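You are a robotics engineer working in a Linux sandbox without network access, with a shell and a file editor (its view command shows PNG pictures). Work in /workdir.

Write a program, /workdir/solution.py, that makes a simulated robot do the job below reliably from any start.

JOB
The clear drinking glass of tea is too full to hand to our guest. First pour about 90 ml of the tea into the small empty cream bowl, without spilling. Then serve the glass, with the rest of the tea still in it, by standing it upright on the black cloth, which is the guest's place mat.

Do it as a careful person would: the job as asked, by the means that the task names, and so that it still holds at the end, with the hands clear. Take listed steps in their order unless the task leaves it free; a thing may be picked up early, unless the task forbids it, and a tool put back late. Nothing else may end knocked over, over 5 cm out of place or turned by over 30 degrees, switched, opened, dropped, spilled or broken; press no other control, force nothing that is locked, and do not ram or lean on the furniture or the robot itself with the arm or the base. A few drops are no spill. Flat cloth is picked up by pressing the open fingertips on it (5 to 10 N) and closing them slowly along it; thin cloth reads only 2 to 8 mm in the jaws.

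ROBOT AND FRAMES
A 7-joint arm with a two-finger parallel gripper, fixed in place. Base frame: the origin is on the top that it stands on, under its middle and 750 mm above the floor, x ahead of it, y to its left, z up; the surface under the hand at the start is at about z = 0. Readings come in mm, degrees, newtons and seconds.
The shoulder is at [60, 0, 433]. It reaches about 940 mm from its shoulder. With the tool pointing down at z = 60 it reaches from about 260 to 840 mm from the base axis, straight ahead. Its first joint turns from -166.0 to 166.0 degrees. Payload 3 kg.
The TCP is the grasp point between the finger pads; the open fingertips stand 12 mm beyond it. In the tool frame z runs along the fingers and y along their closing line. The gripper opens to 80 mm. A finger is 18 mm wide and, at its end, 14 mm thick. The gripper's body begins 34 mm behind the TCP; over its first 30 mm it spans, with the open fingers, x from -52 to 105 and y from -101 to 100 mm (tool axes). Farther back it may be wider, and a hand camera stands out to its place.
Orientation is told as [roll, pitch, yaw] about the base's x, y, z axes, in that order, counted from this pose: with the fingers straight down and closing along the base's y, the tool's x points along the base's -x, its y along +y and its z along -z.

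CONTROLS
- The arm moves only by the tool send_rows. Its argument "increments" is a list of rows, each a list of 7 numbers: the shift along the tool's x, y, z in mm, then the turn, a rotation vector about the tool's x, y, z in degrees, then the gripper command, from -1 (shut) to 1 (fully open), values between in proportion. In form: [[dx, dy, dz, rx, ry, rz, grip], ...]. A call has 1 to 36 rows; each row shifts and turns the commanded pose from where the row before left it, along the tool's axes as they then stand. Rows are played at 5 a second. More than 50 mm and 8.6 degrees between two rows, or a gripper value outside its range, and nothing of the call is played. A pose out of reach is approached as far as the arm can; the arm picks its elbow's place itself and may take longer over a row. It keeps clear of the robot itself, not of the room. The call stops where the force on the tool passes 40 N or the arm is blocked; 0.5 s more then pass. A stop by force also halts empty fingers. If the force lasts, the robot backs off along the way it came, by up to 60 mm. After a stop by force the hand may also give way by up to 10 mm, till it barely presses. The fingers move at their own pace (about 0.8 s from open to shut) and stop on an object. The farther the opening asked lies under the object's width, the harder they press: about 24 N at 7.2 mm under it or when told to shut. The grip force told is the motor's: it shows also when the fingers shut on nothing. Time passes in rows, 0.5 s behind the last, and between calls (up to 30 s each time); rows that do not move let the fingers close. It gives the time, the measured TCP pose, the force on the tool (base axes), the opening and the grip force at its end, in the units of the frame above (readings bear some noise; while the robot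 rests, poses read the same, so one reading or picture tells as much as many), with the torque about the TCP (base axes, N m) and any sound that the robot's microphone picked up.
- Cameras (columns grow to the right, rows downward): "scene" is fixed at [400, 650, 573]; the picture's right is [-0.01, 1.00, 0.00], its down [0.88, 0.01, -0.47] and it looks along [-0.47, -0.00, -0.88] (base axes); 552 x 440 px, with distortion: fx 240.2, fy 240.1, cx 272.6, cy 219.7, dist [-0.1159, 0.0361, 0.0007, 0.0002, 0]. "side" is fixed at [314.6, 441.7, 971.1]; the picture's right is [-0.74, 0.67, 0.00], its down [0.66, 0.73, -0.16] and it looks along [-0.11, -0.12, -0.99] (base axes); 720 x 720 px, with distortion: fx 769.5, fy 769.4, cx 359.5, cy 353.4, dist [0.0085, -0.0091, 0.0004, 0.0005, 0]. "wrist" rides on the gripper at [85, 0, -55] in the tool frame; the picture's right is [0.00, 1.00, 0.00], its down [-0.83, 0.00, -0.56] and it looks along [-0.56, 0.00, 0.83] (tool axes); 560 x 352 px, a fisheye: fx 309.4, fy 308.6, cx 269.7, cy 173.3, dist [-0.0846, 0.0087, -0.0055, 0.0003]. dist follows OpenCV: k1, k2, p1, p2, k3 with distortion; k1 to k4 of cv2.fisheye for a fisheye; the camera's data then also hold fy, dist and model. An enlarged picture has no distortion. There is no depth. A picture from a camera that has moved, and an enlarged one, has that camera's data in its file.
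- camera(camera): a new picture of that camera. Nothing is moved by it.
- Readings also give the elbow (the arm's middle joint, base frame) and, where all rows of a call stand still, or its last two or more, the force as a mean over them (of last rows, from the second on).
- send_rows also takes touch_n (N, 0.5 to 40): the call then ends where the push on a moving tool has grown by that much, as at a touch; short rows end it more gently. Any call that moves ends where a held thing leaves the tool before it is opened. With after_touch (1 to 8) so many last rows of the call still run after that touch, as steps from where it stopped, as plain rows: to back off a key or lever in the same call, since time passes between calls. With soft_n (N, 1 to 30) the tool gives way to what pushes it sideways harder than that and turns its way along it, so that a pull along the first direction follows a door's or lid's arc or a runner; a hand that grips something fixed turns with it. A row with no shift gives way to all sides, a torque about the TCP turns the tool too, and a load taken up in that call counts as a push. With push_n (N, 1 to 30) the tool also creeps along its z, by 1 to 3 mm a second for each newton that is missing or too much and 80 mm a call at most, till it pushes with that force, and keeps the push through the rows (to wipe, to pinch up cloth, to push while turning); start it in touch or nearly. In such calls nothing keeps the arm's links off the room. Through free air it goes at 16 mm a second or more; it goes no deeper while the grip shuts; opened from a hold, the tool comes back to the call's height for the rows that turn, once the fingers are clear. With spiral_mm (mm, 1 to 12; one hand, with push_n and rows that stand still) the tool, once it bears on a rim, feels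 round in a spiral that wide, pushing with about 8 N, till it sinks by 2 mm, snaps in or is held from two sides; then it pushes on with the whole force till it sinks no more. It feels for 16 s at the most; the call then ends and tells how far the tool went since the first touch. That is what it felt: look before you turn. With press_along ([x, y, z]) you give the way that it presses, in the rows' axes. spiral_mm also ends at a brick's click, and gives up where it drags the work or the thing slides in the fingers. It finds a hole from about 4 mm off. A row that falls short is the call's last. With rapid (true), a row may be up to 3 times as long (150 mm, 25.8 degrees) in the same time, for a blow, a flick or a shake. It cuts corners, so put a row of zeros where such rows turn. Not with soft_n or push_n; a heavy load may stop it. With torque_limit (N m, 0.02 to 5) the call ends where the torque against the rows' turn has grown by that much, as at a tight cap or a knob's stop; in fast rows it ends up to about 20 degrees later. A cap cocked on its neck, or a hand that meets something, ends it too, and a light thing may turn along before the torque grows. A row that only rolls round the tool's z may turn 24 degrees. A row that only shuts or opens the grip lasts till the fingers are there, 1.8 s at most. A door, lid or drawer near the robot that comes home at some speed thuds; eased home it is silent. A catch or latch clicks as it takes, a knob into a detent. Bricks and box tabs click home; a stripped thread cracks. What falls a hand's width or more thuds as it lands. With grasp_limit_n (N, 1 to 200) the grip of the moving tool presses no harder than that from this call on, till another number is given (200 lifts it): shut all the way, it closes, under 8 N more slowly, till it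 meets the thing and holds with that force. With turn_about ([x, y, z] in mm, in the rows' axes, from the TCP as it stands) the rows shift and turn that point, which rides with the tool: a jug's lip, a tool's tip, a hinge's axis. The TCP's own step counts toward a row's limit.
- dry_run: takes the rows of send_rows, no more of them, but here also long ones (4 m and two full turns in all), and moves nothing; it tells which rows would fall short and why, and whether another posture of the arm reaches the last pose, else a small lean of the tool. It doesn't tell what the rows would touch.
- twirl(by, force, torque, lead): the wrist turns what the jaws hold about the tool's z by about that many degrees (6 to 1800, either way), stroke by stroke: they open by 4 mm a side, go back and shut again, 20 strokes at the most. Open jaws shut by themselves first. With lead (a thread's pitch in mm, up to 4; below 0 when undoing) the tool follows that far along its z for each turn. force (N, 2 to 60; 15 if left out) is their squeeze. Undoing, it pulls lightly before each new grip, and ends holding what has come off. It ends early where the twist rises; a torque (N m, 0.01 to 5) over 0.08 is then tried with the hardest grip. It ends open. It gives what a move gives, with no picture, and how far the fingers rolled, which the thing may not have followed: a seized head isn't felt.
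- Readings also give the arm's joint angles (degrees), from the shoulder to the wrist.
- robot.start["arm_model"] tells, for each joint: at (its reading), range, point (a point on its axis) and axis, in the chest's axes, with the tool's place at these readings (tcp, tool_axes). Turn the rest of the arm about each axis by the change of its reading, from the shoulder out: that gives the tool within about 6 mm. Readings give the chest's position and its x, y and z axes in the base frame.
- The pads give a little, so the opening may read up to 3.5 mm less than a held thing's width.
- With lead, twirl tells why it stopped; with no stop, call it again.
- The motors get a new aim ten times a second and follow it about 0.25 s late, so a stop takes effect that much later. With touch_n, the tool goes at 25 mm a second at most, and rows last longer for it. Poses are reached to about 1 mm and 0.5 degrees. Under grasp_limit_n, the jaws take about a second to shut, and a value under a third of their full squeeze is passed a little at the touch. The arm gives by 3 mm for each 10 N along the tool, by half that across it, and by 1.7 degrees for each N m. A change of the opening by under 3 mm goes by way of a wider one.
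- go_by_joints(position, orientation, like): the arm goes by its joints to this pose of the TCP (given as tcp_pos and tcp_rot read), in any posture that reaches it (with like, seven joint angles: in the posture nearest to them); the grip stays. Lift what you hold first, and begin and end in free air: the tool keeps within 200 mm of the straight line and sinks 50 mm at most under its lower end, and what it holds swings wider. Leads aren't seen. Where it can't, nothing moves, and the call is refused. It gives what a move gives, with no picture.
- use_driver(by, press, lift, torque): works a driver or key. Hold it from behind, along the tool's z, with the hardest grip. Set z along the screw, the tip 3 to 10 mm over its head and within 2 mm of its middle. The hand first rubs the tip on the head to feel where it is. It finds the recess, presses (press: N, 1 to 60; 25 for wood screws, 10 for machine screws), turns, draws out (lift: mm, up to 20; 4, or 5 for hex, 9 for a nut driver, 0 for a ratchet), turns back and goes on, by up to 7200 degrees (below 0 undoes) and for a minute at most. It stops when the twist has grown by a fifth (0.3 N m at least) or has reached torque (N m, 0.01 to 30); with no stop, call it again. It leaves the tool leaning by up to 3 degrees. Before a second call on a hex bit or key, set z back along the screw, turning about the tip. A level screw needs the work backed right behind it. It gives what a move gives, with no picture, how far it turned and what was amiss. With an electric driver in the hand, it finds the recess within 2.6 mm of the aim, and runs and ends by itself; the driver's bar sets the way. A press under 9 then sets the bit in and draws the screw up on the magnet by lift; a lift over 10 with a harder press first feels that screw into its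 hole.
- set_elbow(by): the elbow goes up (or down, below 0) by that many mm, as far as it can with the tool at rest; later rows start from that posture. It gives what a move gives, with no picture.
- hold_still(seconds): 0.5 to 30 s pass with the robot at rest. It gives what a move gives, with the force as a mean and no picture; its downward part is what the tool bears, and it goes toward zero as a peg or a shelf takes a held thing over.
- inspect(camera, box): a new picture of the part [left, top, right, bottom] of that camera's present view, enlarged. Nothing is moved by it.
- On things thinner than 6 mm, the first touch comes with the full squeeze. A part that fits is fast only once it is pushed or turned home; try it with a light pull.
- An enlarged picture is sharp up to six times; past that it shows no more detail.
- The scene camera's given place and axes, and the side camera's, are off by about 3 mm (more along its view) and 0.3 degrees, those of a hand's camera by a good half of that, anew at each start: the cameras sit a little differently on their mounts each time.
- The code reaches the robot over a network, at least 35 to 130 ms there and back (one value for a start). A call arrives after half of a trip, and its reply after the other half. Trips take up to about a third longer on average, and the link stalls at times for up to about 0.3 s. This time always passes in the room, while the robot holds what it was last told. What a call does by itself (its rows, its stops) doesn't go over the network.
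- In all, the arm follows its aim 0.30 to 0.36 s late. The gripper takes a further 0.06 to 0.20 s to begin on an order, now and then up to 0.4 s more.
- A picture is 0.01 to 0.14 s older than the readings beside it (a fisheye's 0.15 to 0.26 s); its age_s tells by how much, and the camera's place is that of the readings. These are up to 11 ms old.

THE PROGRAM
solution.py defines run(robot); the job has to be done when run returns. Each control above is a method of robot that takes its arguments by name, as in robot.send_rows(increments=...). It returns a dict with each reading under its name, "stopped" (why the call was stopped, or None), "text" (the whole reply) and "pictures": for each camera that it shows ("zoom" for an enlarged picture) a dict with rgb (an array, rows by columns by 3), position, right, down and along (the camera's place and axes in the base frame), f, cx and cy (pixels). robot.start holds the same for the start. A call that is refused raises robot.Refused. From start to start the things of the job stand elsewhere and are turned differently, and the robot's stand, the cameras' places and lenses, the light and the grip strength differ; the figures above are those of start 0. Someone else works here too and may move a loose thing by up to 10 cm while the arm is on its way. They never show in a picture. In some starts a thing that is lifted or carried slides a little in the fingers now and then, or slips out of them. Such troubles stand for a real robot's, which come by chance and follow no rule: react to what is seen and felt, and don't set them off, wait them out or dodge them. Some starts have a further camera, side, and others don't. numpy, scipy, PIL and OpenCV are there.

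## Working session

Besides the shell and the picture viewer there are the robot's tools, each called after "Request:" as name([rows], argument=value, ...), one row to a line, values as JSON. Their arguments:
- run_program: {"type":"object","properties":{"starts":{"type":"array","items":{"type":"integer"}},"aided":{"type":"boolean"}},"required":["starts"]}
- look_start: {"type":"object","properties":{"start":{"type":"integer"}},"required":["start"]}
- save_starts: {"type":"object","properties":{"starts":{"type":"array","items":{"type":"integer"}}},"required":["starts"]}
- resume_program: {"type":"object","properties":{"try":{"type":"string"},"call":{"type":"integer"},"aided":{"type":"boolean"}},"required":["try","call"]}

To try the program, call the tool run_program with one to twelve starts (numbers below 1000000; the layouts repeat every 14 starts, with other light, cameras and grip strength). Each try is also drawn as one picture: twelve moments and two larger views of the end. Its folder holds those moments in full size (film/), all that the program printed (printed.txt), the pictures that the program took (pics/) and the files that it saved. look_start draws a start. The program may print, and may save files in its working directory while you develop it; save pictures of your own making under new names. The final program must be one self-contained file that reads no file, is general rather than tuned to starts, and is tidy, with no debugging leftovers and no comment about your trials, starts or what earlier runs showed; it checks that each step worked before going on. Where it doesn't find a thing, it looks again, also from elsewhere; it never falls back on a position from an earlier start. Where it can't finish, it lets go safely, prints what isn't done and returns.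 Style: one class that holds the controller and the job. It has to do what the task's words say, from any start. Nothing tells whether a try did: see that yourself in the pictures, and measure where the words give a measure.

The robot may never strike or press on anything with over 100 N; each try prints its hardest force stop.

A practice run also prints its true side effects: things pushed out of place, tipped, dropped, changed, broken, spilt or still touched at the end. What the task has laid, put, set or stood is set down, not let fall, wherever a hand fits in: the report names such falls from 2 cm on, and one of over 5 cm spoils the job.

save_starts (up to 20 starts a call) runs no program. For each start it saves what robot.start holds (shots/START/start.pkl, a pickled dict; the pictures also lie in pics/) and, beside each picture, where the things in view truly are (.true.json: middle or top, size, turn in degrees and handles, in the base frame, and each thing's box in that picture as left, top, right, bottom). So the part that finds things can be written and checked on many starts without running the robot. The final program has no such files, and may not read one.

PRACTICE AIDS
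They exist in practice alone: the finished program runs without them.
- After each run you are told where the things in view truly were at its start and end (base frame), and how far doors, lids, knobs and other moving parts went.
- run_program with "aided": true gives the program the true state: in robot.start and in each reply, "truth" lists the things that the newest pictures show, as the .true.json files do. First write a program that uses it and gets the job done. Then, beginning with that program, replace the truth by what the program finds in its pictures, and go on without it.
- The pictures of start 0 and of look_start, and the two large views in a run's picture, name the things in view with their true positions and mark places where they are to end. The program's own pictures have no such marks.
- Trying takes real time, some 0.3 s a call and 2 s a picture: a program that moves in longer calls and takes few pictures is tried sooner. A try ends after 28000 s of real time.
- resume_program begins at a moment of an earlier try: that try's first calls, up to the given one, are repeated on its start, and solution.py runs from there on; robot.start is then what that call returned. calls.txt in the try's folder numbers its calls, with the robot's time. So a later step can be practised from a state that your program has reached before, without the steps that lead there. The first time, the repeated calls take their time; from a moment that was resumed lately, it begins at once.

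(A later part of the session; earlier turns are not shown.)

```bash
cd /workdir; ls; ls src dev runs; wc -l src/*; cat src/a_head.py
```

```text
dev
pics
runs
shots
solution.py
src
start0
dev:
col.py
ctl.py
data.py
lib.py
m.png
m0.png
m1.png
mont.py
p2.py
p3.py
p4.py
p5.py
plate.py
post.py
prof.py
summ.py
t_coarse.py
t_plan.py

runs:
002_start13
003_start1
004_start1
005_start6
006_start6
007_start6
008_start6

src:
a_head.py
b_arm.py
c_see.py
e_plan.py
  134 src/a_head.py
   53 src/b_arm.py
  131 src/c_see.py
  140 src/e_plan.py
  458 total
"""Pour about 90 ml of tea from the glass into the bowl, then stand the glass on the black cloth.

The glass is held from the side, with the hand level and its camera on top, and is tipped forward over the bowl.
Units are mm, degrees, newtons and seconds; places are in the base frame unless they are named otherwise.
"""
import warnings

import cv2
import numpy as np
from scipy import ndimage
from scipy.spatial.transform import Rotation

UP = np.array([0.0, 0.0, 1.0])
TOOL_DOWN = np.diag([-1.0, 1.0, -1.0])


class Unfinished(Exception):
    """A step of the job cannot be done."""


class TeaServer:
    # The things of the job. Rims are given by the middle line of their bead.
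    GLASS_RADIUS, GLASS_HEIGHT, GLASS_FOOT_RADIUS = 39.3, 92.0, 35.0
    GLASS_RIM_RADIUS, GLASS_RIM_HEIGHT, GLASS_BEAD = 37.9, 90.6, 1.4
    BOWL_RADIUS, BOWL_HEIGHT = 45.0, 46.0

    # The hold: the TCP's height on the glass, and how far beyond the TCP the glass's axis lies.
    GRASP_HEIGHT, GRASP_DEPTH = 59.0, 6.5
    # Heights of the TCP for looking and for carrying, and how far behind the glass's axis it comes down and goes up.
    HOVER_HEIGHT, CARRY_HEIGHT, STAND_OFF = 230.0, 132.0, 55.0

    # The pour: the lip stays this far short of the bowl's middle, and the glass this far over the bowl's rim.
    LIP_SHORT, LIP_GAP = 14.0, 7.0
    LOOK_TILT = 28.0
    BARRED = 100.0

    # The ground map.
    CELL, MAP_REACH = 5.0, 1060.0
    UNSEEN, WOOD, CLOTH, THING = 0, 1, 2, 3

    # The robot's own stand: a plate (lowest and highest corner) and a post (x, y, radius).
    PLATE = np.array([[-195.0, -140.0, 0.0], [158.0, 215.0, 102.0]])
    POST = (-158.0, 162.0, 48.0)

    def __init__(self, robot):
        self.robot = robot
        self.now = robot.start
        self.aim = self.pose()
        self.grip = 1.0
        self.cameras = [name for name in ("side", "scene", "wrist") if name in robot.start["pictures"]]

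        model = robot.start["arm_model"]
        chest = np.array(robot.start["chest position"])
        chest_axes = np.array(robot.start["chest axes"])
        self.joint_zero = np.array(model["at"])
        self.joint_range = np.array(model["range"])
        self.joint_points = chest + np.array(model["point"]) @ chest_axes
        self.joint_axes = self.unit(np.array(model["axis"]) @ chest_axes)
        self.tool_point = chest + np.array(model["tcp"]) @ chest_axes
        self.tool_axes = (np.array(model["tool_axes"]) @ chest_axes).T
        self.shoulder = self.joint_points[0]

        ticks = np.arange(-self.MAP_REACH, self.MAP_REACH + 1, self.CELL)
        self.cells = np.stack(np.meshgrid(ticks, ticks, indexing="ij"), -1) + self.shoulder[:2]
        self.ground = np.full(self.cells.shape[:2], self.UNSEEN)
        self.glass = self.bowl = None
        self.held = None
        self.hold = (np.array([self.GLASS_HEIGHT - self.GRASP_HEIGHT, 0.0, self.GRASP_DEPTH]), 0.0)

    # ------------------------------------------------------------------ geometry

    @staticmethod
    def unit(vectors):
        return vectors / np.maximum(np.linalg.norm(vectors, axis=-1, keepdims=True), 1e-9)

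    @staticmethod
    def at_height(xy, z):
        xy = np.asarray(xy, float)[..., :2]
        return np.concatenate([xy, np.broadcast_to(np.asarray(z, float)[..., None], xy.shape[:-1] + (1,))], -1)

    @staticmethod
    def ahead(heading):
        angle = np.radians(heading)
        return np.stack([np.cos(angle), np.sin(angle), 0 * angle], -1)

    @classmethod
    def facing(cls, heading, dip=0.0):
        """Tool axes with the fingers along the heading, dipped below level, and the camera on top."""
        heading, dip = np.broadcast_arrays(np.asarray(heading, float), np.radians(dip))
        forward, cos, sin = cls.ahead(heading), np.cos(dip)[..., None], np.sin(dip)[..., None]
        x, z = UP * cos + forward * sin, forward * cos - UP * sin
        return np.stack([x, np.cross(z, x), z], -1)

    def bearing(self, xy):
        """Direction of a place as seen from the shoulder."""
        offset = np.asarray(xy)[..., :2] - self.shoulder[:2]
        return np.degrees(np.arctan2(offset[..., 1], offset[..., 0]))

    @staticmethod
    def stance(position, heading, dip=0.0):
        """A pose without roll as five numbers: the TCP's place, the heading and the dip."""
        position = np.asarray(position, float)
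        return np.stack(np.broadcast_arrays(*np.moveaxis(position, -1, 0), heading, dip), -1)

    def between(self, start, end, shares):
        """Stances on the way from start to end, on an arc round the shoulder."""
        shares = np.reshape(shares, (-1,) + (1,) * (np.ndim(end) - 1))
        start, end = np.broadcast_arrays(start, end)

        def blend(first, last):
            return first + (last - first) * shares

        def blend_angle(first, last):
            return blend(first, first + (last - first + 180) % 360 - 180)

        reach = blend(*(np.linalg.norm(stance[..., :2] - self.shoulder[:2], axis=-1) for stance in (start, end)))
        xy = (self.shoulder + reach[..., None] * self.ahead(blend_angle(self.bearing(start), self.bearing(end))))
        return self.stance(self.at_height(xy, blend(start[..., 2], end[..., 2])),
                           blend_angle(start[..., 3], end[..., 3]), blend(start[..., 4], end[..., 4]))

    def aimed(self):
        """The stance that the arm was last told to take."""
        position, axes = self.aim
        forward = np.cross(UP, axes[:, 1])
        dip = np.arctan2(axes[:, 0] @ forward, axes[:, 0] @ UP)
        return self.stance(position, np.degrees(np.arctan2(forward[1], forward[0])), np.degrees(dip))

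    def pose(self):
        turn = Rotation.from_euler("xyz", self.now["tcp_rot"], degrees=True).as_matrix()
        return np.array(self.now["tcp_pos"], float), turn @ TOOL_DOWN

    def joints(self):
        return np.array(self.now["joint angles"], float)
```

```bash
cd /workdir; cat src/b_arm.py src/c_see.py
```

```text
    # ------------------------------------------------------------------ the arm's model

    def forward(self, joints):
        """TCP, tool axes, joint points and joint axes for a stack of joint angles."""
        turn = np.broadcast_to(np.eye(3), joints.shape[:-1] + (3, 3))
        shift = np.zeros(joints.shape[:-1] + (3,))
        points, axes = [], []
        for index, (point, axis) in enumerate(zip(self.joint_points, self.joint_axes)):
            points.append(turn @ point + shift)
            axes.append(turn @ axis)
            angle = np.radians(joints[..., index] - self.joint_zero[index])[..., None, None]
            cross = np.cross(np.eye(3), axis)
            turn = turn @ (np.eye(3) + np.sin(angle) * cross + (1 - np.cos(angle)) * (cross @ cross))
            shift = points[-1] - turn @ point
        return turn @ self.tool_point + shift, turn @ self.tool_axes, np.stack(points, -2), np.stack(axes, -2)

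    def solve(self, joints, position, axes, rounds):
        """Least joint motion from a stack of postures to a stack of poses, and by how much each pose is missed."""
        lever = 200.0
        low, high = self.joint_range.T
        for remaining in range(rounds, -1, -1):
            tcp, tool, points, joint_axes = self.forward(joints)
            twist = Rotation.from_matrix(axes @ tool.swapaxes(-1, -2)).as_rotvec()
            error = np.concatenate([position - tcp, twist * lever], -1)
            miss = np.linalg.norm(error, axis=-1)
            if remaining == 0 or miss.max() < 0.2:
                break
            jacobian = np.concatenate([np.cross(joint_axes, tcp[:, None] - points), joint_axes * lever], -1)
            damping = (20 + 5 * miss)[:, None, None] * np.eye(6)
            for _ in range(2):
                gram = jacobian.swapaxes(1, 2) @ jacobian + damping
                step = np.degrees(jacobian @ np.linalg.solve(gram, error[..., None]))[..., 0]
                stuck = ((joints <= low) & (step < 0)) | ((joints >= high) & (step > 0))
                jacobian = jacobian * ~stuck[..., None]
            step *= np.minimum(1, 25 / np.maximum(np.abs(step).max(-1, keepdims=True), 1e-9))
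            joints = np.clip(joints + step, low, high)
        return joints, miss

    def balls(self, joints):
        """Centres and radii of balls that cover the forearm, the wrist and the hand."""
        tcp, tool, points, axes = self.forward(joints)
        elbow, wrist = points[..., 3, :], points[..., 4, :]
        forearm, wrist_axis = axes[..., 4, :], axes[..., 5, :]
        balls = [(elbow + axes[..., 3, :] * side, 62) for side in (-50, 50)]
        balls += [(wrist - forearm * back, 58) for back in (330, 270, 210)]
        balls += [(wrist - forearm * back + wrist_axis * side, 48) for back in (140, 70) for side in (-60, 60)]
        balls += [(wrist + wrist_axis * side, 54) for side in (-70, 0, 70)]
        hand = [(0, 0, z, 48) for z in (-230, -195, -160, -130)] + [(44, 0, -207, 50), (0, -65, -125, 30)]
        hand += [(0, y, z, 30) for y in (-75, -38, 0, 38, 75) for z in (-60, -85)] + [(0, 85, -110, 24)]
        hand += [(-32, 0, -55, 20), (85, 0, -60, 25)] + [(0, y, z, 15) for y in (-52, 52) for z in (-25, 0)]
        balls += [(tcp + tool @ np.array(ball[:3], float), ball[3]) for ball in hand]
        return np.stack([centre for centre, _ in balls], -2), np.array([radius for _, radius in balls], float)

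    # ------------------------------------------------------------------ pictures

    @staticmethod
    def project(picture, points):
        """Pixel places of points; points out of the camera's field are put far outside the picture."""
        offset = np.asarray(points, float) - picture["position"]
        x, y, z = (offset @ picture[axis] for axis in ("right", "down", "along"))
        k = picture.get("dist")
        spread = np.hypot(x, y) + 1e-9
        angle = np.arctan2(spread, z)
        if picture.get("model") == "fisheye":
            scale = angle * (1 + sum(k[i] * angle ** (2 * i + 2) for i in range(4))) / spread
            u, v = x * scale, y * scale
        else:
            u, v = x / np.maximum(z, 1e-3), y / np.maximum(z, 1e-3)
            if k is not None:
                r2 = np.minimum(u * u + v * v, 9.0)
                scale = 1 + k[0] * r2 + k[1] * r2 ** 2 + k[4] * r2 ** 3
                u, v = (u * scale + 2 * k[2] * u * v + k[3] * (r2 + 2 * u * u),
                        v * scale + 2 * k[3] * u * v + k[2] * (r2 + 2 * v * v))
        pixels = np.stack([picture["f"] * u + picture["cx"], picture.get("fy", picture["f"]) * v + picture["cy"]], -1)
        return np.where((angle < 1.0)[..., None], pixels, -1e4)

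    @staticmethod
    def inside(picture, pixels):
        rows, columns = picture["rgb"].shape[:2]
        return (pixels >= 1).all(-1) & (pixels[..., 0] <= columns - 2) & (pixels[..., 1] <= rows - 2)

    @staticmethod
    def sample(image, pixels):
        pixels = pixels.astype(np.float32)
        return cv2.remap(image, pixels[..., 0], pixels[..., 1], cv2.INTER_LINEAR, borderMode=cv2.BORDER_REPLICATE)

    @staticmethod
    def tones(picture, blur):
        """Per pixel, in logarithms: brightness, red over green and green over blue."""
        log = np.log(cv2.GaussianBlur(picture["rgb"].astype(np.float32), (0, 0), blur) + 4)
        return np.dstack([log.mean(-1), log[..., 0] - log[..., 1], log[..., 1] - log[..., 2]])

    def in_sight(self, picture, points):
        """Which points the picture shows, unhidden by the arm and by what it holds."""
        seen = self.inside(picture, self.project(picture, points))
        centres, radii = self.balls(self.joints())
        if self.held is not None:
            position, axes = self.pose()
            centres = np.vstack([centres, [position + axes @ (self.held - [drop, 0, 0]) for drop in (10, 40, 70)]])
            radii = np.append(radii, [42, 42, 42])
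        rays = self.unit(points[seen] - picture["position"])
        clear = np.ones(len(rays), bool)
        for centre, radius in zip(centres - picture["position"], radii):
            distance = np.linalg.norm(centre)
            if distance > radius + 10:
                clear &= rays @ centre < np.sqrt(distance ** 2 - radius ** 2)
        seen[seen] = clear
        return seen

    def from_above(self, picture, heights):
        """The picture laid onto the map at each height: tones relative to the desk's wood, and where they are valid."""
        tones = self.tones(picture, 0.8)
        reach = np.linalg.norm(self.cells - self.shoulder[:2], axis=-1)
        layers, wood = [], None
        for height in heights:
            points = self.at_height(self.cells, height)
            layer = self.sample(tones, self.project(picture, points))
            seen = self.in_sight(picture, points) & (reach < self.MAP_REACH)
            if wood is None:
                brown = layer[seen & (layer[..., 1] > 0.1) & (layer[..., 2] > 0.15) & (layer[..., 0] > 3.3)]
                if len(brown) < 500:
                    return None
                warmth = brown[:, 1] + brown[:, 2]
                wood = np.median(brown[warmth >= np.median(warmth)], axis=0)
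            layers.append((layer - wood, seen))
        return layers

    def disc(self, radius):
        ticks = np.arange(-int(radius / self.CELL), int(radius / self.CELL) + 1) * self.CELL
        return (np.hypot(*np.meshgrid(ticks, ticks)) <= radius).astype(np.uint8)

    def blobs(self, likeness, seen, radius, gap):
        """Round patches of the map that are like a thing while their surroundings are not: (score, place) pairs."""
        def total(values, size):
            return cv2.filter2D((values * seen).astype(np.float32), -1, self.disc(size).astype(np.float32))

        outer, inner = radius + gap + 20, radius + gap
        middle = total(likeness, radius) / np.maximum(total(1.0, radius), 0.75 * self.disc(radius).sum())
        around = (total(likeness, outer) - total(likeness, inner)) / (total(1.0, outer) - total(1.0, inner) + 1)
        score = cv2.GaussianBlur(middle - 1.5 * around, (0, 0), 1.0)
        peaks = (score == ndimage.maximum_filter(score, 15)) & (score > 0.2)
        return list(zip(score[peaks], self.cells[peaks]))

    def survey(self, pictures):
        """Update the ground map from fresh pictures, and list the places that look like the glass and the bowl."""
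        wood, cloth, covered = (np.zeros(self.ground.shape, bool) for _ in range(3))
        hints = {"glass": [], "bowl": []}
        for name, picture in pictures.items():
            layers = self.from_above(picture, (0, 35, 50))
            if layers is None:
                continue
            (light, red, green), seen = np.moveaxis(layers[0][0], -1, 0), layers[0][1]
            wood |= seen & (np.abs(red) < 0.15) & (np.abs(green) < 0.2) & (light > -0.9) & (light < 0.6)
            cloth |= seen & (red < -0.17) & (green < -0.27) & (light < -0.1)
            covered |= seen

            (light, red, green), seen = np.moveaxis(layers[1][0], -1, 0), layers[1][1]
            cream = (light > 0.05) & (red < -0.14) & (red > -0.36) & (green < -0.07) & (green > -0.33)
            hints["bowl"] += [(score, place, name) for score, place in self.blobs(cream, seen, 40, 25)]

            (light, red, green), seen = np.moveaxis(layers[2][0], -1, 0), layers[2][1]
            tea = np.clip((-light - 0.2) / 0.5, 0, 1) * np.clip((red + 0.2) / 0.15, 0, 1)
            tea *= np.clip(0.5 + 2.5 * (red - green), 0, 1)
            hints["glass"] += [(score, place, name) for score, place in self.blobs(tea, seen, 28, 32)]

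        self.ground[covered & ((self.ground == self.UNSEEN) | (len(pictures) > 1))] = self.THING
        self.ground[cloth] = self.CLOTH
        self.ground[wood] = self.WOOD
        return {thing: sorted(found, key=lambda hint: -hint[0]) for thing, found in hints.items()}

    def cloth(self):
        """The map's cells that belong to the place mat: the largest broad black patch beside the robot's stand."""
        low, high = self.PLATE[0, :2] - 15, self.PLATE[1, :2] + 15
        stand = ((self.cells > low) & (self.cells < high)).all(-1)
        black = ((self.ground == self.CLOTH) & ~stand).astype(np.uint8)
        black = cv2.morphologyEx(black, cv2.MORPH_CLOSE, self.disc(7.5))
        labels, count = ndimage.label(cv2.morphologyEx(black, cv2.MORPH_OPEN, self.disc(60)))
        if count == 0:
            return None
        core = labels == 1 + np.argmax(np.bincount(labels.ravel())[1:])
        if core.sum() * self.CELL ** 2 < 30000:
            return None
        return (cv2.dilate(core.astype(np.uint8), self.disc(50)) & black).astype(bool)
```

```bash
cd /workdir; cat src/e_plan.py; cat dev/t_plan.py; cat dev/lib.py; cat dev/p5.py; cat dev/data.py
```

```text
    # ------------------------------------------------------------------ planning

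    def clutter_distance(self):
        """For each cell of the map, the distance to things other than the glass, the bowl and the cloth."""
        clutter = self.ground != self.WOOD
        cloth = self.cloth()
        if cloth is not None:
            clutter &= ~cv2.dilate(cloth.astype(np.uint8), self.disc(10)).astype(bool)
        for place in (self.glass, self.bowl):
            clutter &= np.linalg.norm(self.cells - place[:2], axis=-1) > 75
        clutter = cv2.morphologyEx(clutter.astype(np.uint8), cv2.MORPH_OPEN, self.disc(10))
        return ndimage.distance_transform_edt(clutter == 0) * self.CELL

    def on_map(self, layer, places):
        index = np.rint((places[..., :2] - self.cells[0, 0]) / self.CELL).astype(int).clip(0, len(layer) - 1)
        return layer[index[..., 0], index[..., 1]]

    def trouble(self, joints, clutter):
        """A cost for postures near the joints' ends, the robot's own body and the things on the desk."""
        centres, radii = self.balls(joints)

        def gap_to_column(distance, top):
            return (np.hypot(np.maximum(distance, 0), np.maximum(centres[..., 2] - top, 0)) - radii).min(-1)

        def gap_to_round(place, radius, top):
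            return gap_to_column(np.linalg.norm(centres[..., :2] - place[:2], axis=-1) - radius, top)

        def near(gap, wanted):
            return np.maximum(1 - gap / wanted, 0) ** 2

        plate = (np.linalg.norm(centres - centres.clip(*self.PLATE), axis=-1) - radii).min(-1)
        fixed = np.min([plate, gap_to_round(np.array(self.POST), self.POST[2], 2000),
                        gap_to_round(self.shoulder, 85, self.shoulder[2])], axis=0)
        bowl = gap_to_round(self.bowl, self.BOWL_RADIUS, self.BOWL_HEIGHT)
        margin = np.minimum(joints - self.joint_range[:, 0], self.joint_range[:, 1] - joints)
        return (8 * near(fixed, 45) + 8 * near(bowl, 25) + 3 * near(gap_to_column(self.on_map(clutter, centres), 60), 20)
                + 2 * near(margin, 16).sum(-1) + self.BARRED * ((fixed < 0) | (bowl < 0)))

    def rehearse(self, joints, stances, clutter):
        """Follow a stack of paths in the arm's model: the postures on the way, and each path's worst cost."""
        postures, worst = [], np.zeros(len(joints))
        for stance in stances:
            joints, miss = self.solve(joints, stance[:, :3], self.facing(stance[:, 3], stance[:, 4]), 6)
            worst = np.maximum(worst, self.trouble(joints, clutter) + 0.5 * miss + self.BARRED * (miss > 3))
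            postures.append(joints)
        return np.array(postures), worst

    def through(self, *stances, steps=4):
        shares = np.arange(1, steps + 1) / steps
        return np.concatenate([self.between(first, last, shares) for first, last in zip(stances, stances[1:])])

    def beside(self, place, heading, back, height):
        """The level stance with the TCP this far behind the axis of a glass at that place."""
        return self.stance(self.at_height(place, height) - back * self.ahead(heading), heading)

    def pouring(self, heading, tilt, back=0.0, lift=0.0, hold=None):
        """The stance that holds the glass at this tilt with its lip low over the bowl, or that far back and up."""
        centre, lean = hold or self.hold
        heading, tilt = np.broadcast_arrays(np.asarray(heading, float), np.asarray(tilt, float))
        axes = self.facing(heading, tilt - lean)
        lip = centre + self.GLASS_RADIUS * np.array([-np.sin(np.radians(lean)), 0, np.cos(np.radians(lean))])
        slope = np.radians(tilt) + np.arctan((self.GLASS_RADIUS - self.GLASS_FOOT_RADIUS) / self.GLASS_HEIGHT)
        over_rim = self.BOWL_HEIGHT + self.LIP_GAP + (self.BOWL_RADIUS - self.LIP_SHORT) / np.tan(slope)
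        height = np.minimum(over_rim, self.BOWL_HEIGHT + self.LIP_GAP + self.GLASS_HEIGHT * np.cos(slope)) + lift
        place = self.at_height(self.bowl, height) - (self.LIP_SHORT + back) * self.ahead(heading)
        return self.stance(place - axes @ lip, heading, tilt - lean)

    def over_bowl(self, heading):
        """The stance for looking at the bowl past the glass's lip, high enough to pass over the bowl."""
        return self.pouring(heading, self.LOOK_TILT, back=45, lift=38)

    def plan_grasp(self, postures, clutter):
        """For each start posture its best way to the glass: cost, heading, posture aloft and posture when lifted."""
        swings = np.arange(-75, 76, 5.0)
        joints = np.repeat(postures, len(swings), axis=0)
        heading = self.bearing(self.glass) + np.tile(swings, len(postures))
        aloft = self.beside(self.glass, heading, 2 * self.STAND_OFF, self.HOVER_HEIGHT)
        joints, _ = self.solve(joints, aloft[:, :3], self.facing(heading), 30)
        stops = [self.beside(self.glass, heading, back, height) for back, height in (
            (self.STAND_OFF, self.CARRY_HEIGHT), (self.STAND_OFF, self.GRASP_HEIGHT),
            (self.GRASP_DEPTH, self.GRASP_HEIGHT), (self.GRASP_DEPTH, self.CARRY_HEIGHT))]
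        path, cost = self.rehearse(joints, self.through(aloft, *stops, steps=2), clutter)
        cost += 0.3 * (np.abs(np.tile(swings, len(postures))) / 60) ** 2
        best = cost.reshape(len(postures), -1).argmin(1) + np.arange(len(postures)) * len(swings)
        return [(cost[i], heading[i], joints[i], path[-1, i]) for i in best]

    def plan_pour(self, joints, start, clutter):
        """The best heading for the pour: cost, heading and the posture afterwards."""
        swings = np.arange(-90, 91, 5.0)
        heading = self.bearing(self.bowl) + swings
        way = np.concatenate([self.through(start, self.over_bowl(heading), steps=10),
                              self.through(self.over_bowl(heading), self.pouring(heading, self.LOOK_TILT), steps=2)])
        there, cost = self.rehearse(np.tile(joints, (len(swings), 1)), way, clutter)
        tilts = np.arange(self.LOOK_TILT, 75, 6.0)
        tipping, tip_cost = self.rehearse(there[-1], [self.pouring(heading, tilt) for tilt in tilts], clutter)
        pace = np.abs(np.diff(tipping, axis=0)).max(axis=(0, 2)) / 6.0
        foot = self.on_map(clutter, self.bowl[:2] - 90 * self.ahead(heading)[:, :2])
        cost += tip_cost + 6 * np.maximum(pace - 1.6, 0) ** 2 + 3 * (foot < 45) + 0.3 * (swings / 60) ** 2
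        best = cost.argmin()
        return cost[best], heading[best], there[-3, best]

    def plan_serving(self, joints, start, clutter):
        """The best spot on the cloth and heading for standing the glass down: cost, spot and heading."""
        cloth = self.cloth()
        if cloth is None:
            raise Unfinished("the black cloth is not to be seen")
        free = cloth & (np.linalg.norm(self.cells - self.bowl[:2], axis=-1) > self.BOWL_RADIUS)
        room = ndimage.distance_transform_edt(free) * self.CELL
        middle = np.array(cv2.minAreaRect(self.cells[cloth].astype(np.float32))[0])
        spots = self.cells[::4, ::4][room[::4, ::4] >= min(75, room.max() - 15)]
        spots = spots[np.argsort(np.linalg.norm(spots - middle, axis=-1))[:20]]
        swings = np.tile(np.arange(-80, 81, 10.0), len(spots))
        spots = np.repeat(spots, len(swings) // len(spots), axis=0)
        heading = self.bearing(spots) + swings
        stops = [self.beside(spots, heading, back, height) for back, height in (
            (self.GRASP_DEPTH, self.CARRY_HEIGHT), (self.GRASP_DEPTH, self.GRASP_HEIGHT),
            (self.STAND_OFF, self.GRASP_HEIGHT), (self.STAND_OFF, self.HOVER_HEIGHT))]
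        way = np.concatenate([self.through(start, stops[0], steps=8), self.through(*stops, steps=2)])
        _, cost = self.rehearse(np.tile(joints, (len(spots), 1)), way, clutter)
        cost += 0.5 * (np.linalg.norm(spots - middle, axis=-1) / 50) ** 2 + 0.3 * (swings / 60) ** 2
        best = cost.argmin()
        return cost[best], spots[best], heading[best]

    def plan_posture(self):
        """The posture, with the wrist turned over, and the heading from which the whole job goes best."""
        clutter = self.clutter_distance()
        bearing = self.bearing(self.glass)
        seeds = np.array([[bearing - 0.8 * elbow, 45, elbow, 115, wrist, 70, 0]
                          for wrist in (-140, 140) for elbow in (-40, -20, 0, 20, 40)], float)
        plans = []
        for cost, heading, aloft, lifted in self.plan_grasp(seeds, clutter):
            if cost < self.BARRED:
                start = self.beside(self.glass, heading, self.GRASP_DEPTH, self.CARRY_HEIGHT)
                pour_cost, pour_heading, poured = self.plan_pour(lifted, start, clutter)
                serve_cost = self.plan_serving(poured, self.over_bowl(pour_heading), clutter)[0]
                plans.append((cost + pour_cost + serve_cost, heading, aloft))
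        if not plans:
            raise Unfinished("the hand cannot get round the glass where it stands")
        return min(plans, key=lambda plan: plan[0])[1:]

from data import *
exec(''.join(open(f).read() for f in sorted(glob.glob('/workdir/src/[a-e]*.py'))))
np.set_printoptions(precision=0,suppress=True,linewidth=200)
class Rb: pass
rng=np.random.default_rng(1)
for s in range(14):
    d,th=load(s); r=Rb(); r.start=d; g=np.array(th['brush water glass']['centre'][:2]);b=np.array(th['brush bowl']['centre'][:2]);c=np.array(th['work cloth']['centre'][:2])
    t=TeaServer(r); t.survey(d['pictures']); t.glass=g;t.bowl=b
    t0=time.process_time()
    h,q=t.plan_posture(); dt=time.process_time()-t0; cl=t.clutter_distance()
    (c1,h1,qa,ql),=t.plan_grasp(q[None],cl)
    c2,h2,qp=t.plan_pour(ql,t.beside(g,h1,6.5,132),cl); c3,sp,h3=t.plan_serving(qp,t.over_bowl(h2),cl)
    print(s,f'{dt:.1f}s grasp {c1:.2f} d{h1-t.bearing(g):.0f}',ql,f'pour {c2:.2f} d{h2-t.bearing(b):.0f}',qp,f'serve {c3:.2f} d{h3-t.bearing(sp):.0f}',sp-c)
import numpy as np, cv2, pickle, time, warnings
warnings.simplefilter('ignore'); T0=time.time()
from scipy.spatial.transform import Rotation as Rot
R0=np.diag([-1.,1.,-1.])
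def rpy2R(rpy): return Rot.from_euler('xyz',rpy,degrees=True).as_matrix()@R0
def R2rpy(R): return Rot.from_matrix(R@R0.T).as_euler('xyz',degrees=True)
def rv(v): return Rot.from_rotvec(v,degrees=True).as_matrix()
def level(yaw,pitch=0.):
    "tool z along heading yaw, dipped by pitch; camera on top"
    a,p=np.radians([yaw,pitch])
    h=np.array([np.cos(a),np.sin(a),0]);u=np.array([0,0,1.])
    z=h*np.cos(p)-u*np.sin(p); x=u*np.cos(p)+h*np.sin(p)
    return np.column_stack([x,np.cross(z,x),z])
def rod(a,t):
    K=np.array([[0,-a[2],a[1]],[a[2],0,-a[0]],[-a[1],a[0],0]])
    return np.eye(3)+np.sin(t)*K+(1-np.cos(t))*K@K
class Arm:
    def __init__(s,st):
        m=st['arm_model']; s.q0=np.array(m['at']); s.rng=np.array(m['range'])
        c=np.array(st['chest position']); s.P=np.array(m['point'])+c; s.A=np.array(m['axis']); s.A/=np.linalg.norm(s.A,axis=1)[:,None]
        s.tcp=np.array(m['tcp'])+c; s.R=np.array(m['tool_axes']).T
    def fk(s,q):
        R=np.eye(3);t=np.zeros(3);P=[];A=[]
        for i in range(7):
            P.append(R@s.P[i]+t);A.append(R@s.A[i])
            r=rod(s.A[i],np.radians(q[i]-s.q0[i]))
            t=t+R@(s.P[i]-r@s.P[i]);R=R@r
        return R@s.tcp+t,R@s.R,np.array(P),np.array(A)
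    def ik(s,p,R,q,iters=60,margin=2):
        q=np.array(q,float)
        for _ in range(iters):
            t,r,P,A=s.fk(q)
            e=np.r_[p-t,Rot.from_matrix(R@r.T).as_rotvec()*200]
            if np.linalg.norm(e)<0.05: break
            J=np.vstack([np.cross(A,t-P).T,A.T*200])
            free=np.ones(7,bool)
            for _ in range(3):
                Jf=J*free
                d=Jf.T@np.linalg.solve(Jf@Jf.T+np.eye(6)*(25+np.linalg.norm(e)*5),e)
                d=np.degrees(d); d*=min(1,20/max(abs(d).max(),1e-9))
                bad=((q+d<s.rng[:,0]+margin)|(q+d>s.rng[:,1]-margin))&free&((q<=s.rng[:,0]+margin+1e-6)|(q>=s.rng[:,1]-margin-1e-6))
                if not bad.any(): break
                free&=~bad
            q=np.clip(q+d,s.rng[:,0]+margin,s.rng[:,1]-margin)
        return q,np.linalg.norm(e)
def project(pic,X):
    X=np.asarray(X,float); d=X-pic['position']
    x,y,z=d@pic['right'],d@pic['down'],d@pic['along']
    fy=pic.get('fy',pic['f']); k=pic.get('dist')
    if pic.get('model')=='fisheye':
        r=np.hypot(x,y)+1e-12; th=np.arctan2(r,z)
        s=th*(1+k[0]*th**2+k[1]*th**4+k[2]*th**6+k[3]*th**8)/r; u,v=x*s,y*s
    else:
        u,v=x/z,y/z
        if k is not None:
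            r2=u*u+v*v; g=1+k[0]*r2+k[1]*r2**2+k[4]*r2**3
            u,v=u*g+2*k[2]*u*v+k[3]*(r2+2*u*u),v*g+k[2]*(r2+2*v*v)+2*k[3]*u*v
    return np.stack([pic['f']*u+pic['cx'],fy*v+pic['cy']],-1)
def ring(c,r,z,n=72):
    a=np.linspace(0,2*np.pi,n,endpoint=False)
    return np.column_stack([c[0]+r*np.cos(a),c[1]+r*np.sin(a),np.full(n,z)])
def truth(r,key):
    for t in r['truth']:
        if key in t['name']: return t
class Ctl:
    def __init__(s,robot):
        s.r=robot; s.last=robot.start; s.arm=Arm(robot.start) if 'arm_model' in robot.start else None; s.grip=1.; s.log=[]; s.cmd=None
    def pose(s): return np.array(s.last['tcp_pos']),rpy2R(s.last['tcp_rot'])
    def note(s,r,tag=''):
        s.last=r; print(round(time.time()-T0),tag,r['t'],r['stopped'],r['tcp_pos'],r['tcp_rot'],'q',r['joint angles'],'F',r['wrist_force'],r.get('mean force'),'M',r['moment'],'w',r['width'],r['grip_force'],[l for l in r['text'].split('\n') if l.split(':')[0] not in('t','tcp_pos','tcp_rot','wrist_force','moment','width','grip_force','joint angles','elbow','chest position','chest axes','mean force',"joints allow a turn about the tool's z of")]); return r
    def aim(s): return s.cmd if s.cmd is not None else s.pose()
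    def err(s):
        p,R=s.pose(); p1,R1=s.aim(); print('    err',np.round(R1.T@(p-p1),2),np.round(Rot.from_matrix(R1.T@R).as_rotvec(degrees=True),2))
    def rows(s,poses):
        p,R=s.aim(); out=[]
        for p1,R1 in poses:
            out.append([*(R.T@(p1-p)),*Rot.from_matrix(R.T@R1).as_rotvec(degrees=True),s.grip]); p,R=p1,R1
        return [[float(x) for x in o] for o in out]
    def line(s,p1,R1,v=30,w=6,ease=True):
        p,R=s.aim(); d=Rot.from_matrix(R1@R.T).as_rotvec(degrees=True)
        n=int(np.ceil(max(np.linalg.norm(p1-p)/v,np.linalg.norm(d)/w,1e-3)*(1.5 if ease else 1)))
        u=np.arange(1,n+1)/n
        if ease: u=u*u*(3-2*u)
        return [(p+(p1-p)*k,rv(d*k)@R) for k in u]
    def play(s,poses,tag='',**kw):
        for i in range(0,len(poses),36):
            r=s.note(s.r.send_rows(increments=s.rows(poses[i:i+36]),**kw),tag)
            s.cmd=poses[i:i+36][-1]; s.err()
            if r['stopped']: s.cmd=None; break
        return r
    def move(s,p,R,tag='',v=30,w=6,**kw): return s.play(s.line(np.array(p,float),R,v,w),tag,**kw)
    def zoom(s,cam,pic,pts,pad=4):
        uv=project(pic,pts); c=(uv.min(0)+uv.max(0))/2; h=(uv.max(0)-uv.min(0)).max()/2+pad
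        H,W=pic['rgb'].shape[:2]
        r=s.r.inspect(camera=cam,box=[int(max(0,c[0]-h)),int(max(0,c[1]-h)),int(min(W,c[0]+h)),int(min(H,c[1]+h))])
        return r['pictures']['zoom']
    def keep(s,name,pic,r=None):
        s.log.append(dict(name=name,pic=pic,state={k:v for k,v in s.last.items() if k not in('pictures','truth')},truth=(r or {}).get('truth')))
        pickle.dump(s.log,open('log.pkl','wb'))
    def shot(s,name,cam='wrist'):
        r=s.r.camera(camera=cam); s.keep(name,r['pictures'][cam],r); return r
def run(robot):
    import os; print(os.getcwd())
    c=Ctl(robot); s=robot.start; c.grip=-1
    b=np.array([300.,393,0]); up=np.array([0,0,1.])
    az=np.degrees(np.arctan2(b[1],b[0]-60)); yaw=az+20; h=level(yaw)[:,2]
    lip=np.array([35.2,0,45.2])
    def at(t,z,s=12): R=level(yaw,t); return b-s*h+z*up-R@lip,R
    def zl(t,s=12): return 46+7+(45-s)/np.tan(np.radians(t+2.6))
    c.cmd=at(33,46+8+33/np.tan(np.radians(35.6)))
    side=robot.camera(camera='side')['pictures']['side']; scene=robot.camera(camera='scene')['pictures']['scene']
    S=14
    ts=[37,45.5,54,62.5,69,69,69,60.5,52,43.5,35,30]
    c.play([at(t,zl(t,S),S) for t in ts],'pour'); c.shot('after')
    p,R=at(0,190); c.move(p+level(yaw)[:,1]*130,R,'back',v=25,w=4); c.shot('back0')
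    for k in range(3): c.note(robot.hold_still(seconds=10),'hold')
    B=np.vstack([ring(b,110,0),ring(b,50,50)])
    c.keep(f'bscene',c.zoom('scene',scene,B)); c.keep(f'bside',c.zoom('side',side,B))
import sys,json,glob; sys.path.insert(0,'/workdir/dev')
from lib import *
def starts(): return sorted(int(p.split('/')[-1]) for p in glob.glob('/workdir/shots/*'))
def load(s):
    d=pickle.load(open(f'/workdir/shots/{s}/start.pkl','rb')); th={}
    for f in glob.glob(f'/workdir/shots/{s}/pics/*.true.json'):
        for t in json.load(open(f))['things']: th[t['name']]=t
    return d,th
```

```bash
cd /workdir; python3 - <<'E'
import re
p='src/a_head.py'; s=open(p).read()
s=s.replace('''        xy = np.asarray(xy, float)[..., :2]
        return np.concatenate([xy, np.broadcast_to(np.asarray(z, float)[..., None], xy.shape[:-1] + (1,))], -1)
''','''        xy = np.asarray(xy, float)
        return np.stack(np.broadcast_arrays(xy[..., 0], xy[..., 1], z), -1)
''')
s=s.replace('''        shares = np.reshape(shares, (-1,) + (1,) * (np.ndim(end) - 1))
        start, end = np.broadcast_arrays(start, end)
''','''        start, end = np.broadcast_arrays(start, end)
        shares = np.reshape(shares, (-1,) + (1,) * (end.ndim - 1))
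''')
open(p,'w').write(s)
E
cd dev; python3 t_plan.py
```

```text
0 14.9s grasp 0.32 d-10 [ 106.   56.  -29.  117. -151.   69.   16.] pour 0.35 d-65 [102.  32. -17. 137. -68.  57. -17.] serve 1.13 d80 [29. 40.]
1 12.2s grasp 0.03 d20 [ 54.  64.  14.  86. 144.  58.   7.] pour 0.35 d65 [ 40.  28. -12. 144.  74.  69.   8.] serve 2.32 d80 [29. 60.]
2 12.6s grasp 0.03 d-20 [  84.   59.  -15.   98. -144.   63.   -3.] pour 0.05 d-25 [  89.   24.  -12.  154. -132.   57.    2.] serve 4.28 d-20 [58. 21.]
3 11.8s grasp 0.05 d-25 [  76.   59.    0.   95. -145.   68.  -15.] pour 0.25 d-55 [ 69.  35.  13. 128. -94.  67. -20.] serve 3.76 d-20 [69. 40.]
4 13.1s grasp 0.05 d-25 [  80.   58.    0.   96. -145.   69.  -14.] pour 0.17 d-45 [  80.   25.   17.  152. -101.   68.   -6.] serve 3.98 d-30 [69. 20.]
5 14.9s grasp 0.05 d-25 [  74.   67.    1.   77. -144.   60.  -21.] pour 0.04 d-20 [  73.   22.    2.  157. -142.   62.   -1.] serve 1.48 d-20 [54. 25.]
6 13.6s grasp 0.06 d25 [ 56.  69.  12.  74. 136.  55.  16.] pour 0.08 d30 [ 33.  22.  -2. 159. 122.  63.  -0.] serve 3.51 d50 [-11. -40.]
7 12.1s grasp 0.05 d-25 [  78.   55.   -0.  104. -145.   72.  -12.] pour 0.08 d-30 [  77.   22.    8.  158. -123.   65.   -2.] serve 0.83 d-20 [54. 25.]
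8 13.9s grasp 0.02 d15 [ 40.  62.  28. 100. 145.  59.  -9.] pour 0.06 d25 [ 11.  24.  14. 155. 132.  56.  -3.] serve 0.24 d50 [ 9. -0.]
9 13.4s grasp 0.02 d15 [ 50.  66.  27.  88. 145.  54.  -5.] pour 0.11 d20 [ 17.  25.  15. 153. 142.  55.  -3.] serve 0.36 d50 [29.  0.]
10 14.8s grasp 0.02 d15 [ 50.  64.  27.  93. 145.  56.  -7.] pour 0.06 d20 [ 22.  27.  18. 147. 143.  51.  -2.] serve 0.40 d60 [-11. -40.]
11 14.5s grasp 0.26 d40 [ 43.  74.  23.  71. 106.  55.  25.] pour 0.05 d25 [ 10.  24.  17. 155. 131.  55.  -4.] serve 0.34 d50 [9. 0.]
12 12.7s grasp 0.82 d15 [ 62.  76.  13.  59. 148.  45.  11.] pour 0.05 d25 [ 30.  22.  -3. 158. 132.  63.   1.] serve 0.58 d50 [  9. -20.]
13 13.1s grasp 1.20 d15 [-39.  77.  13.  58. 147.  44.  11.] pour 0.25 d55 [-65.  40. -10. 119.  93.  65.  26.] serve 0.14 d40 [0. 1.]
```

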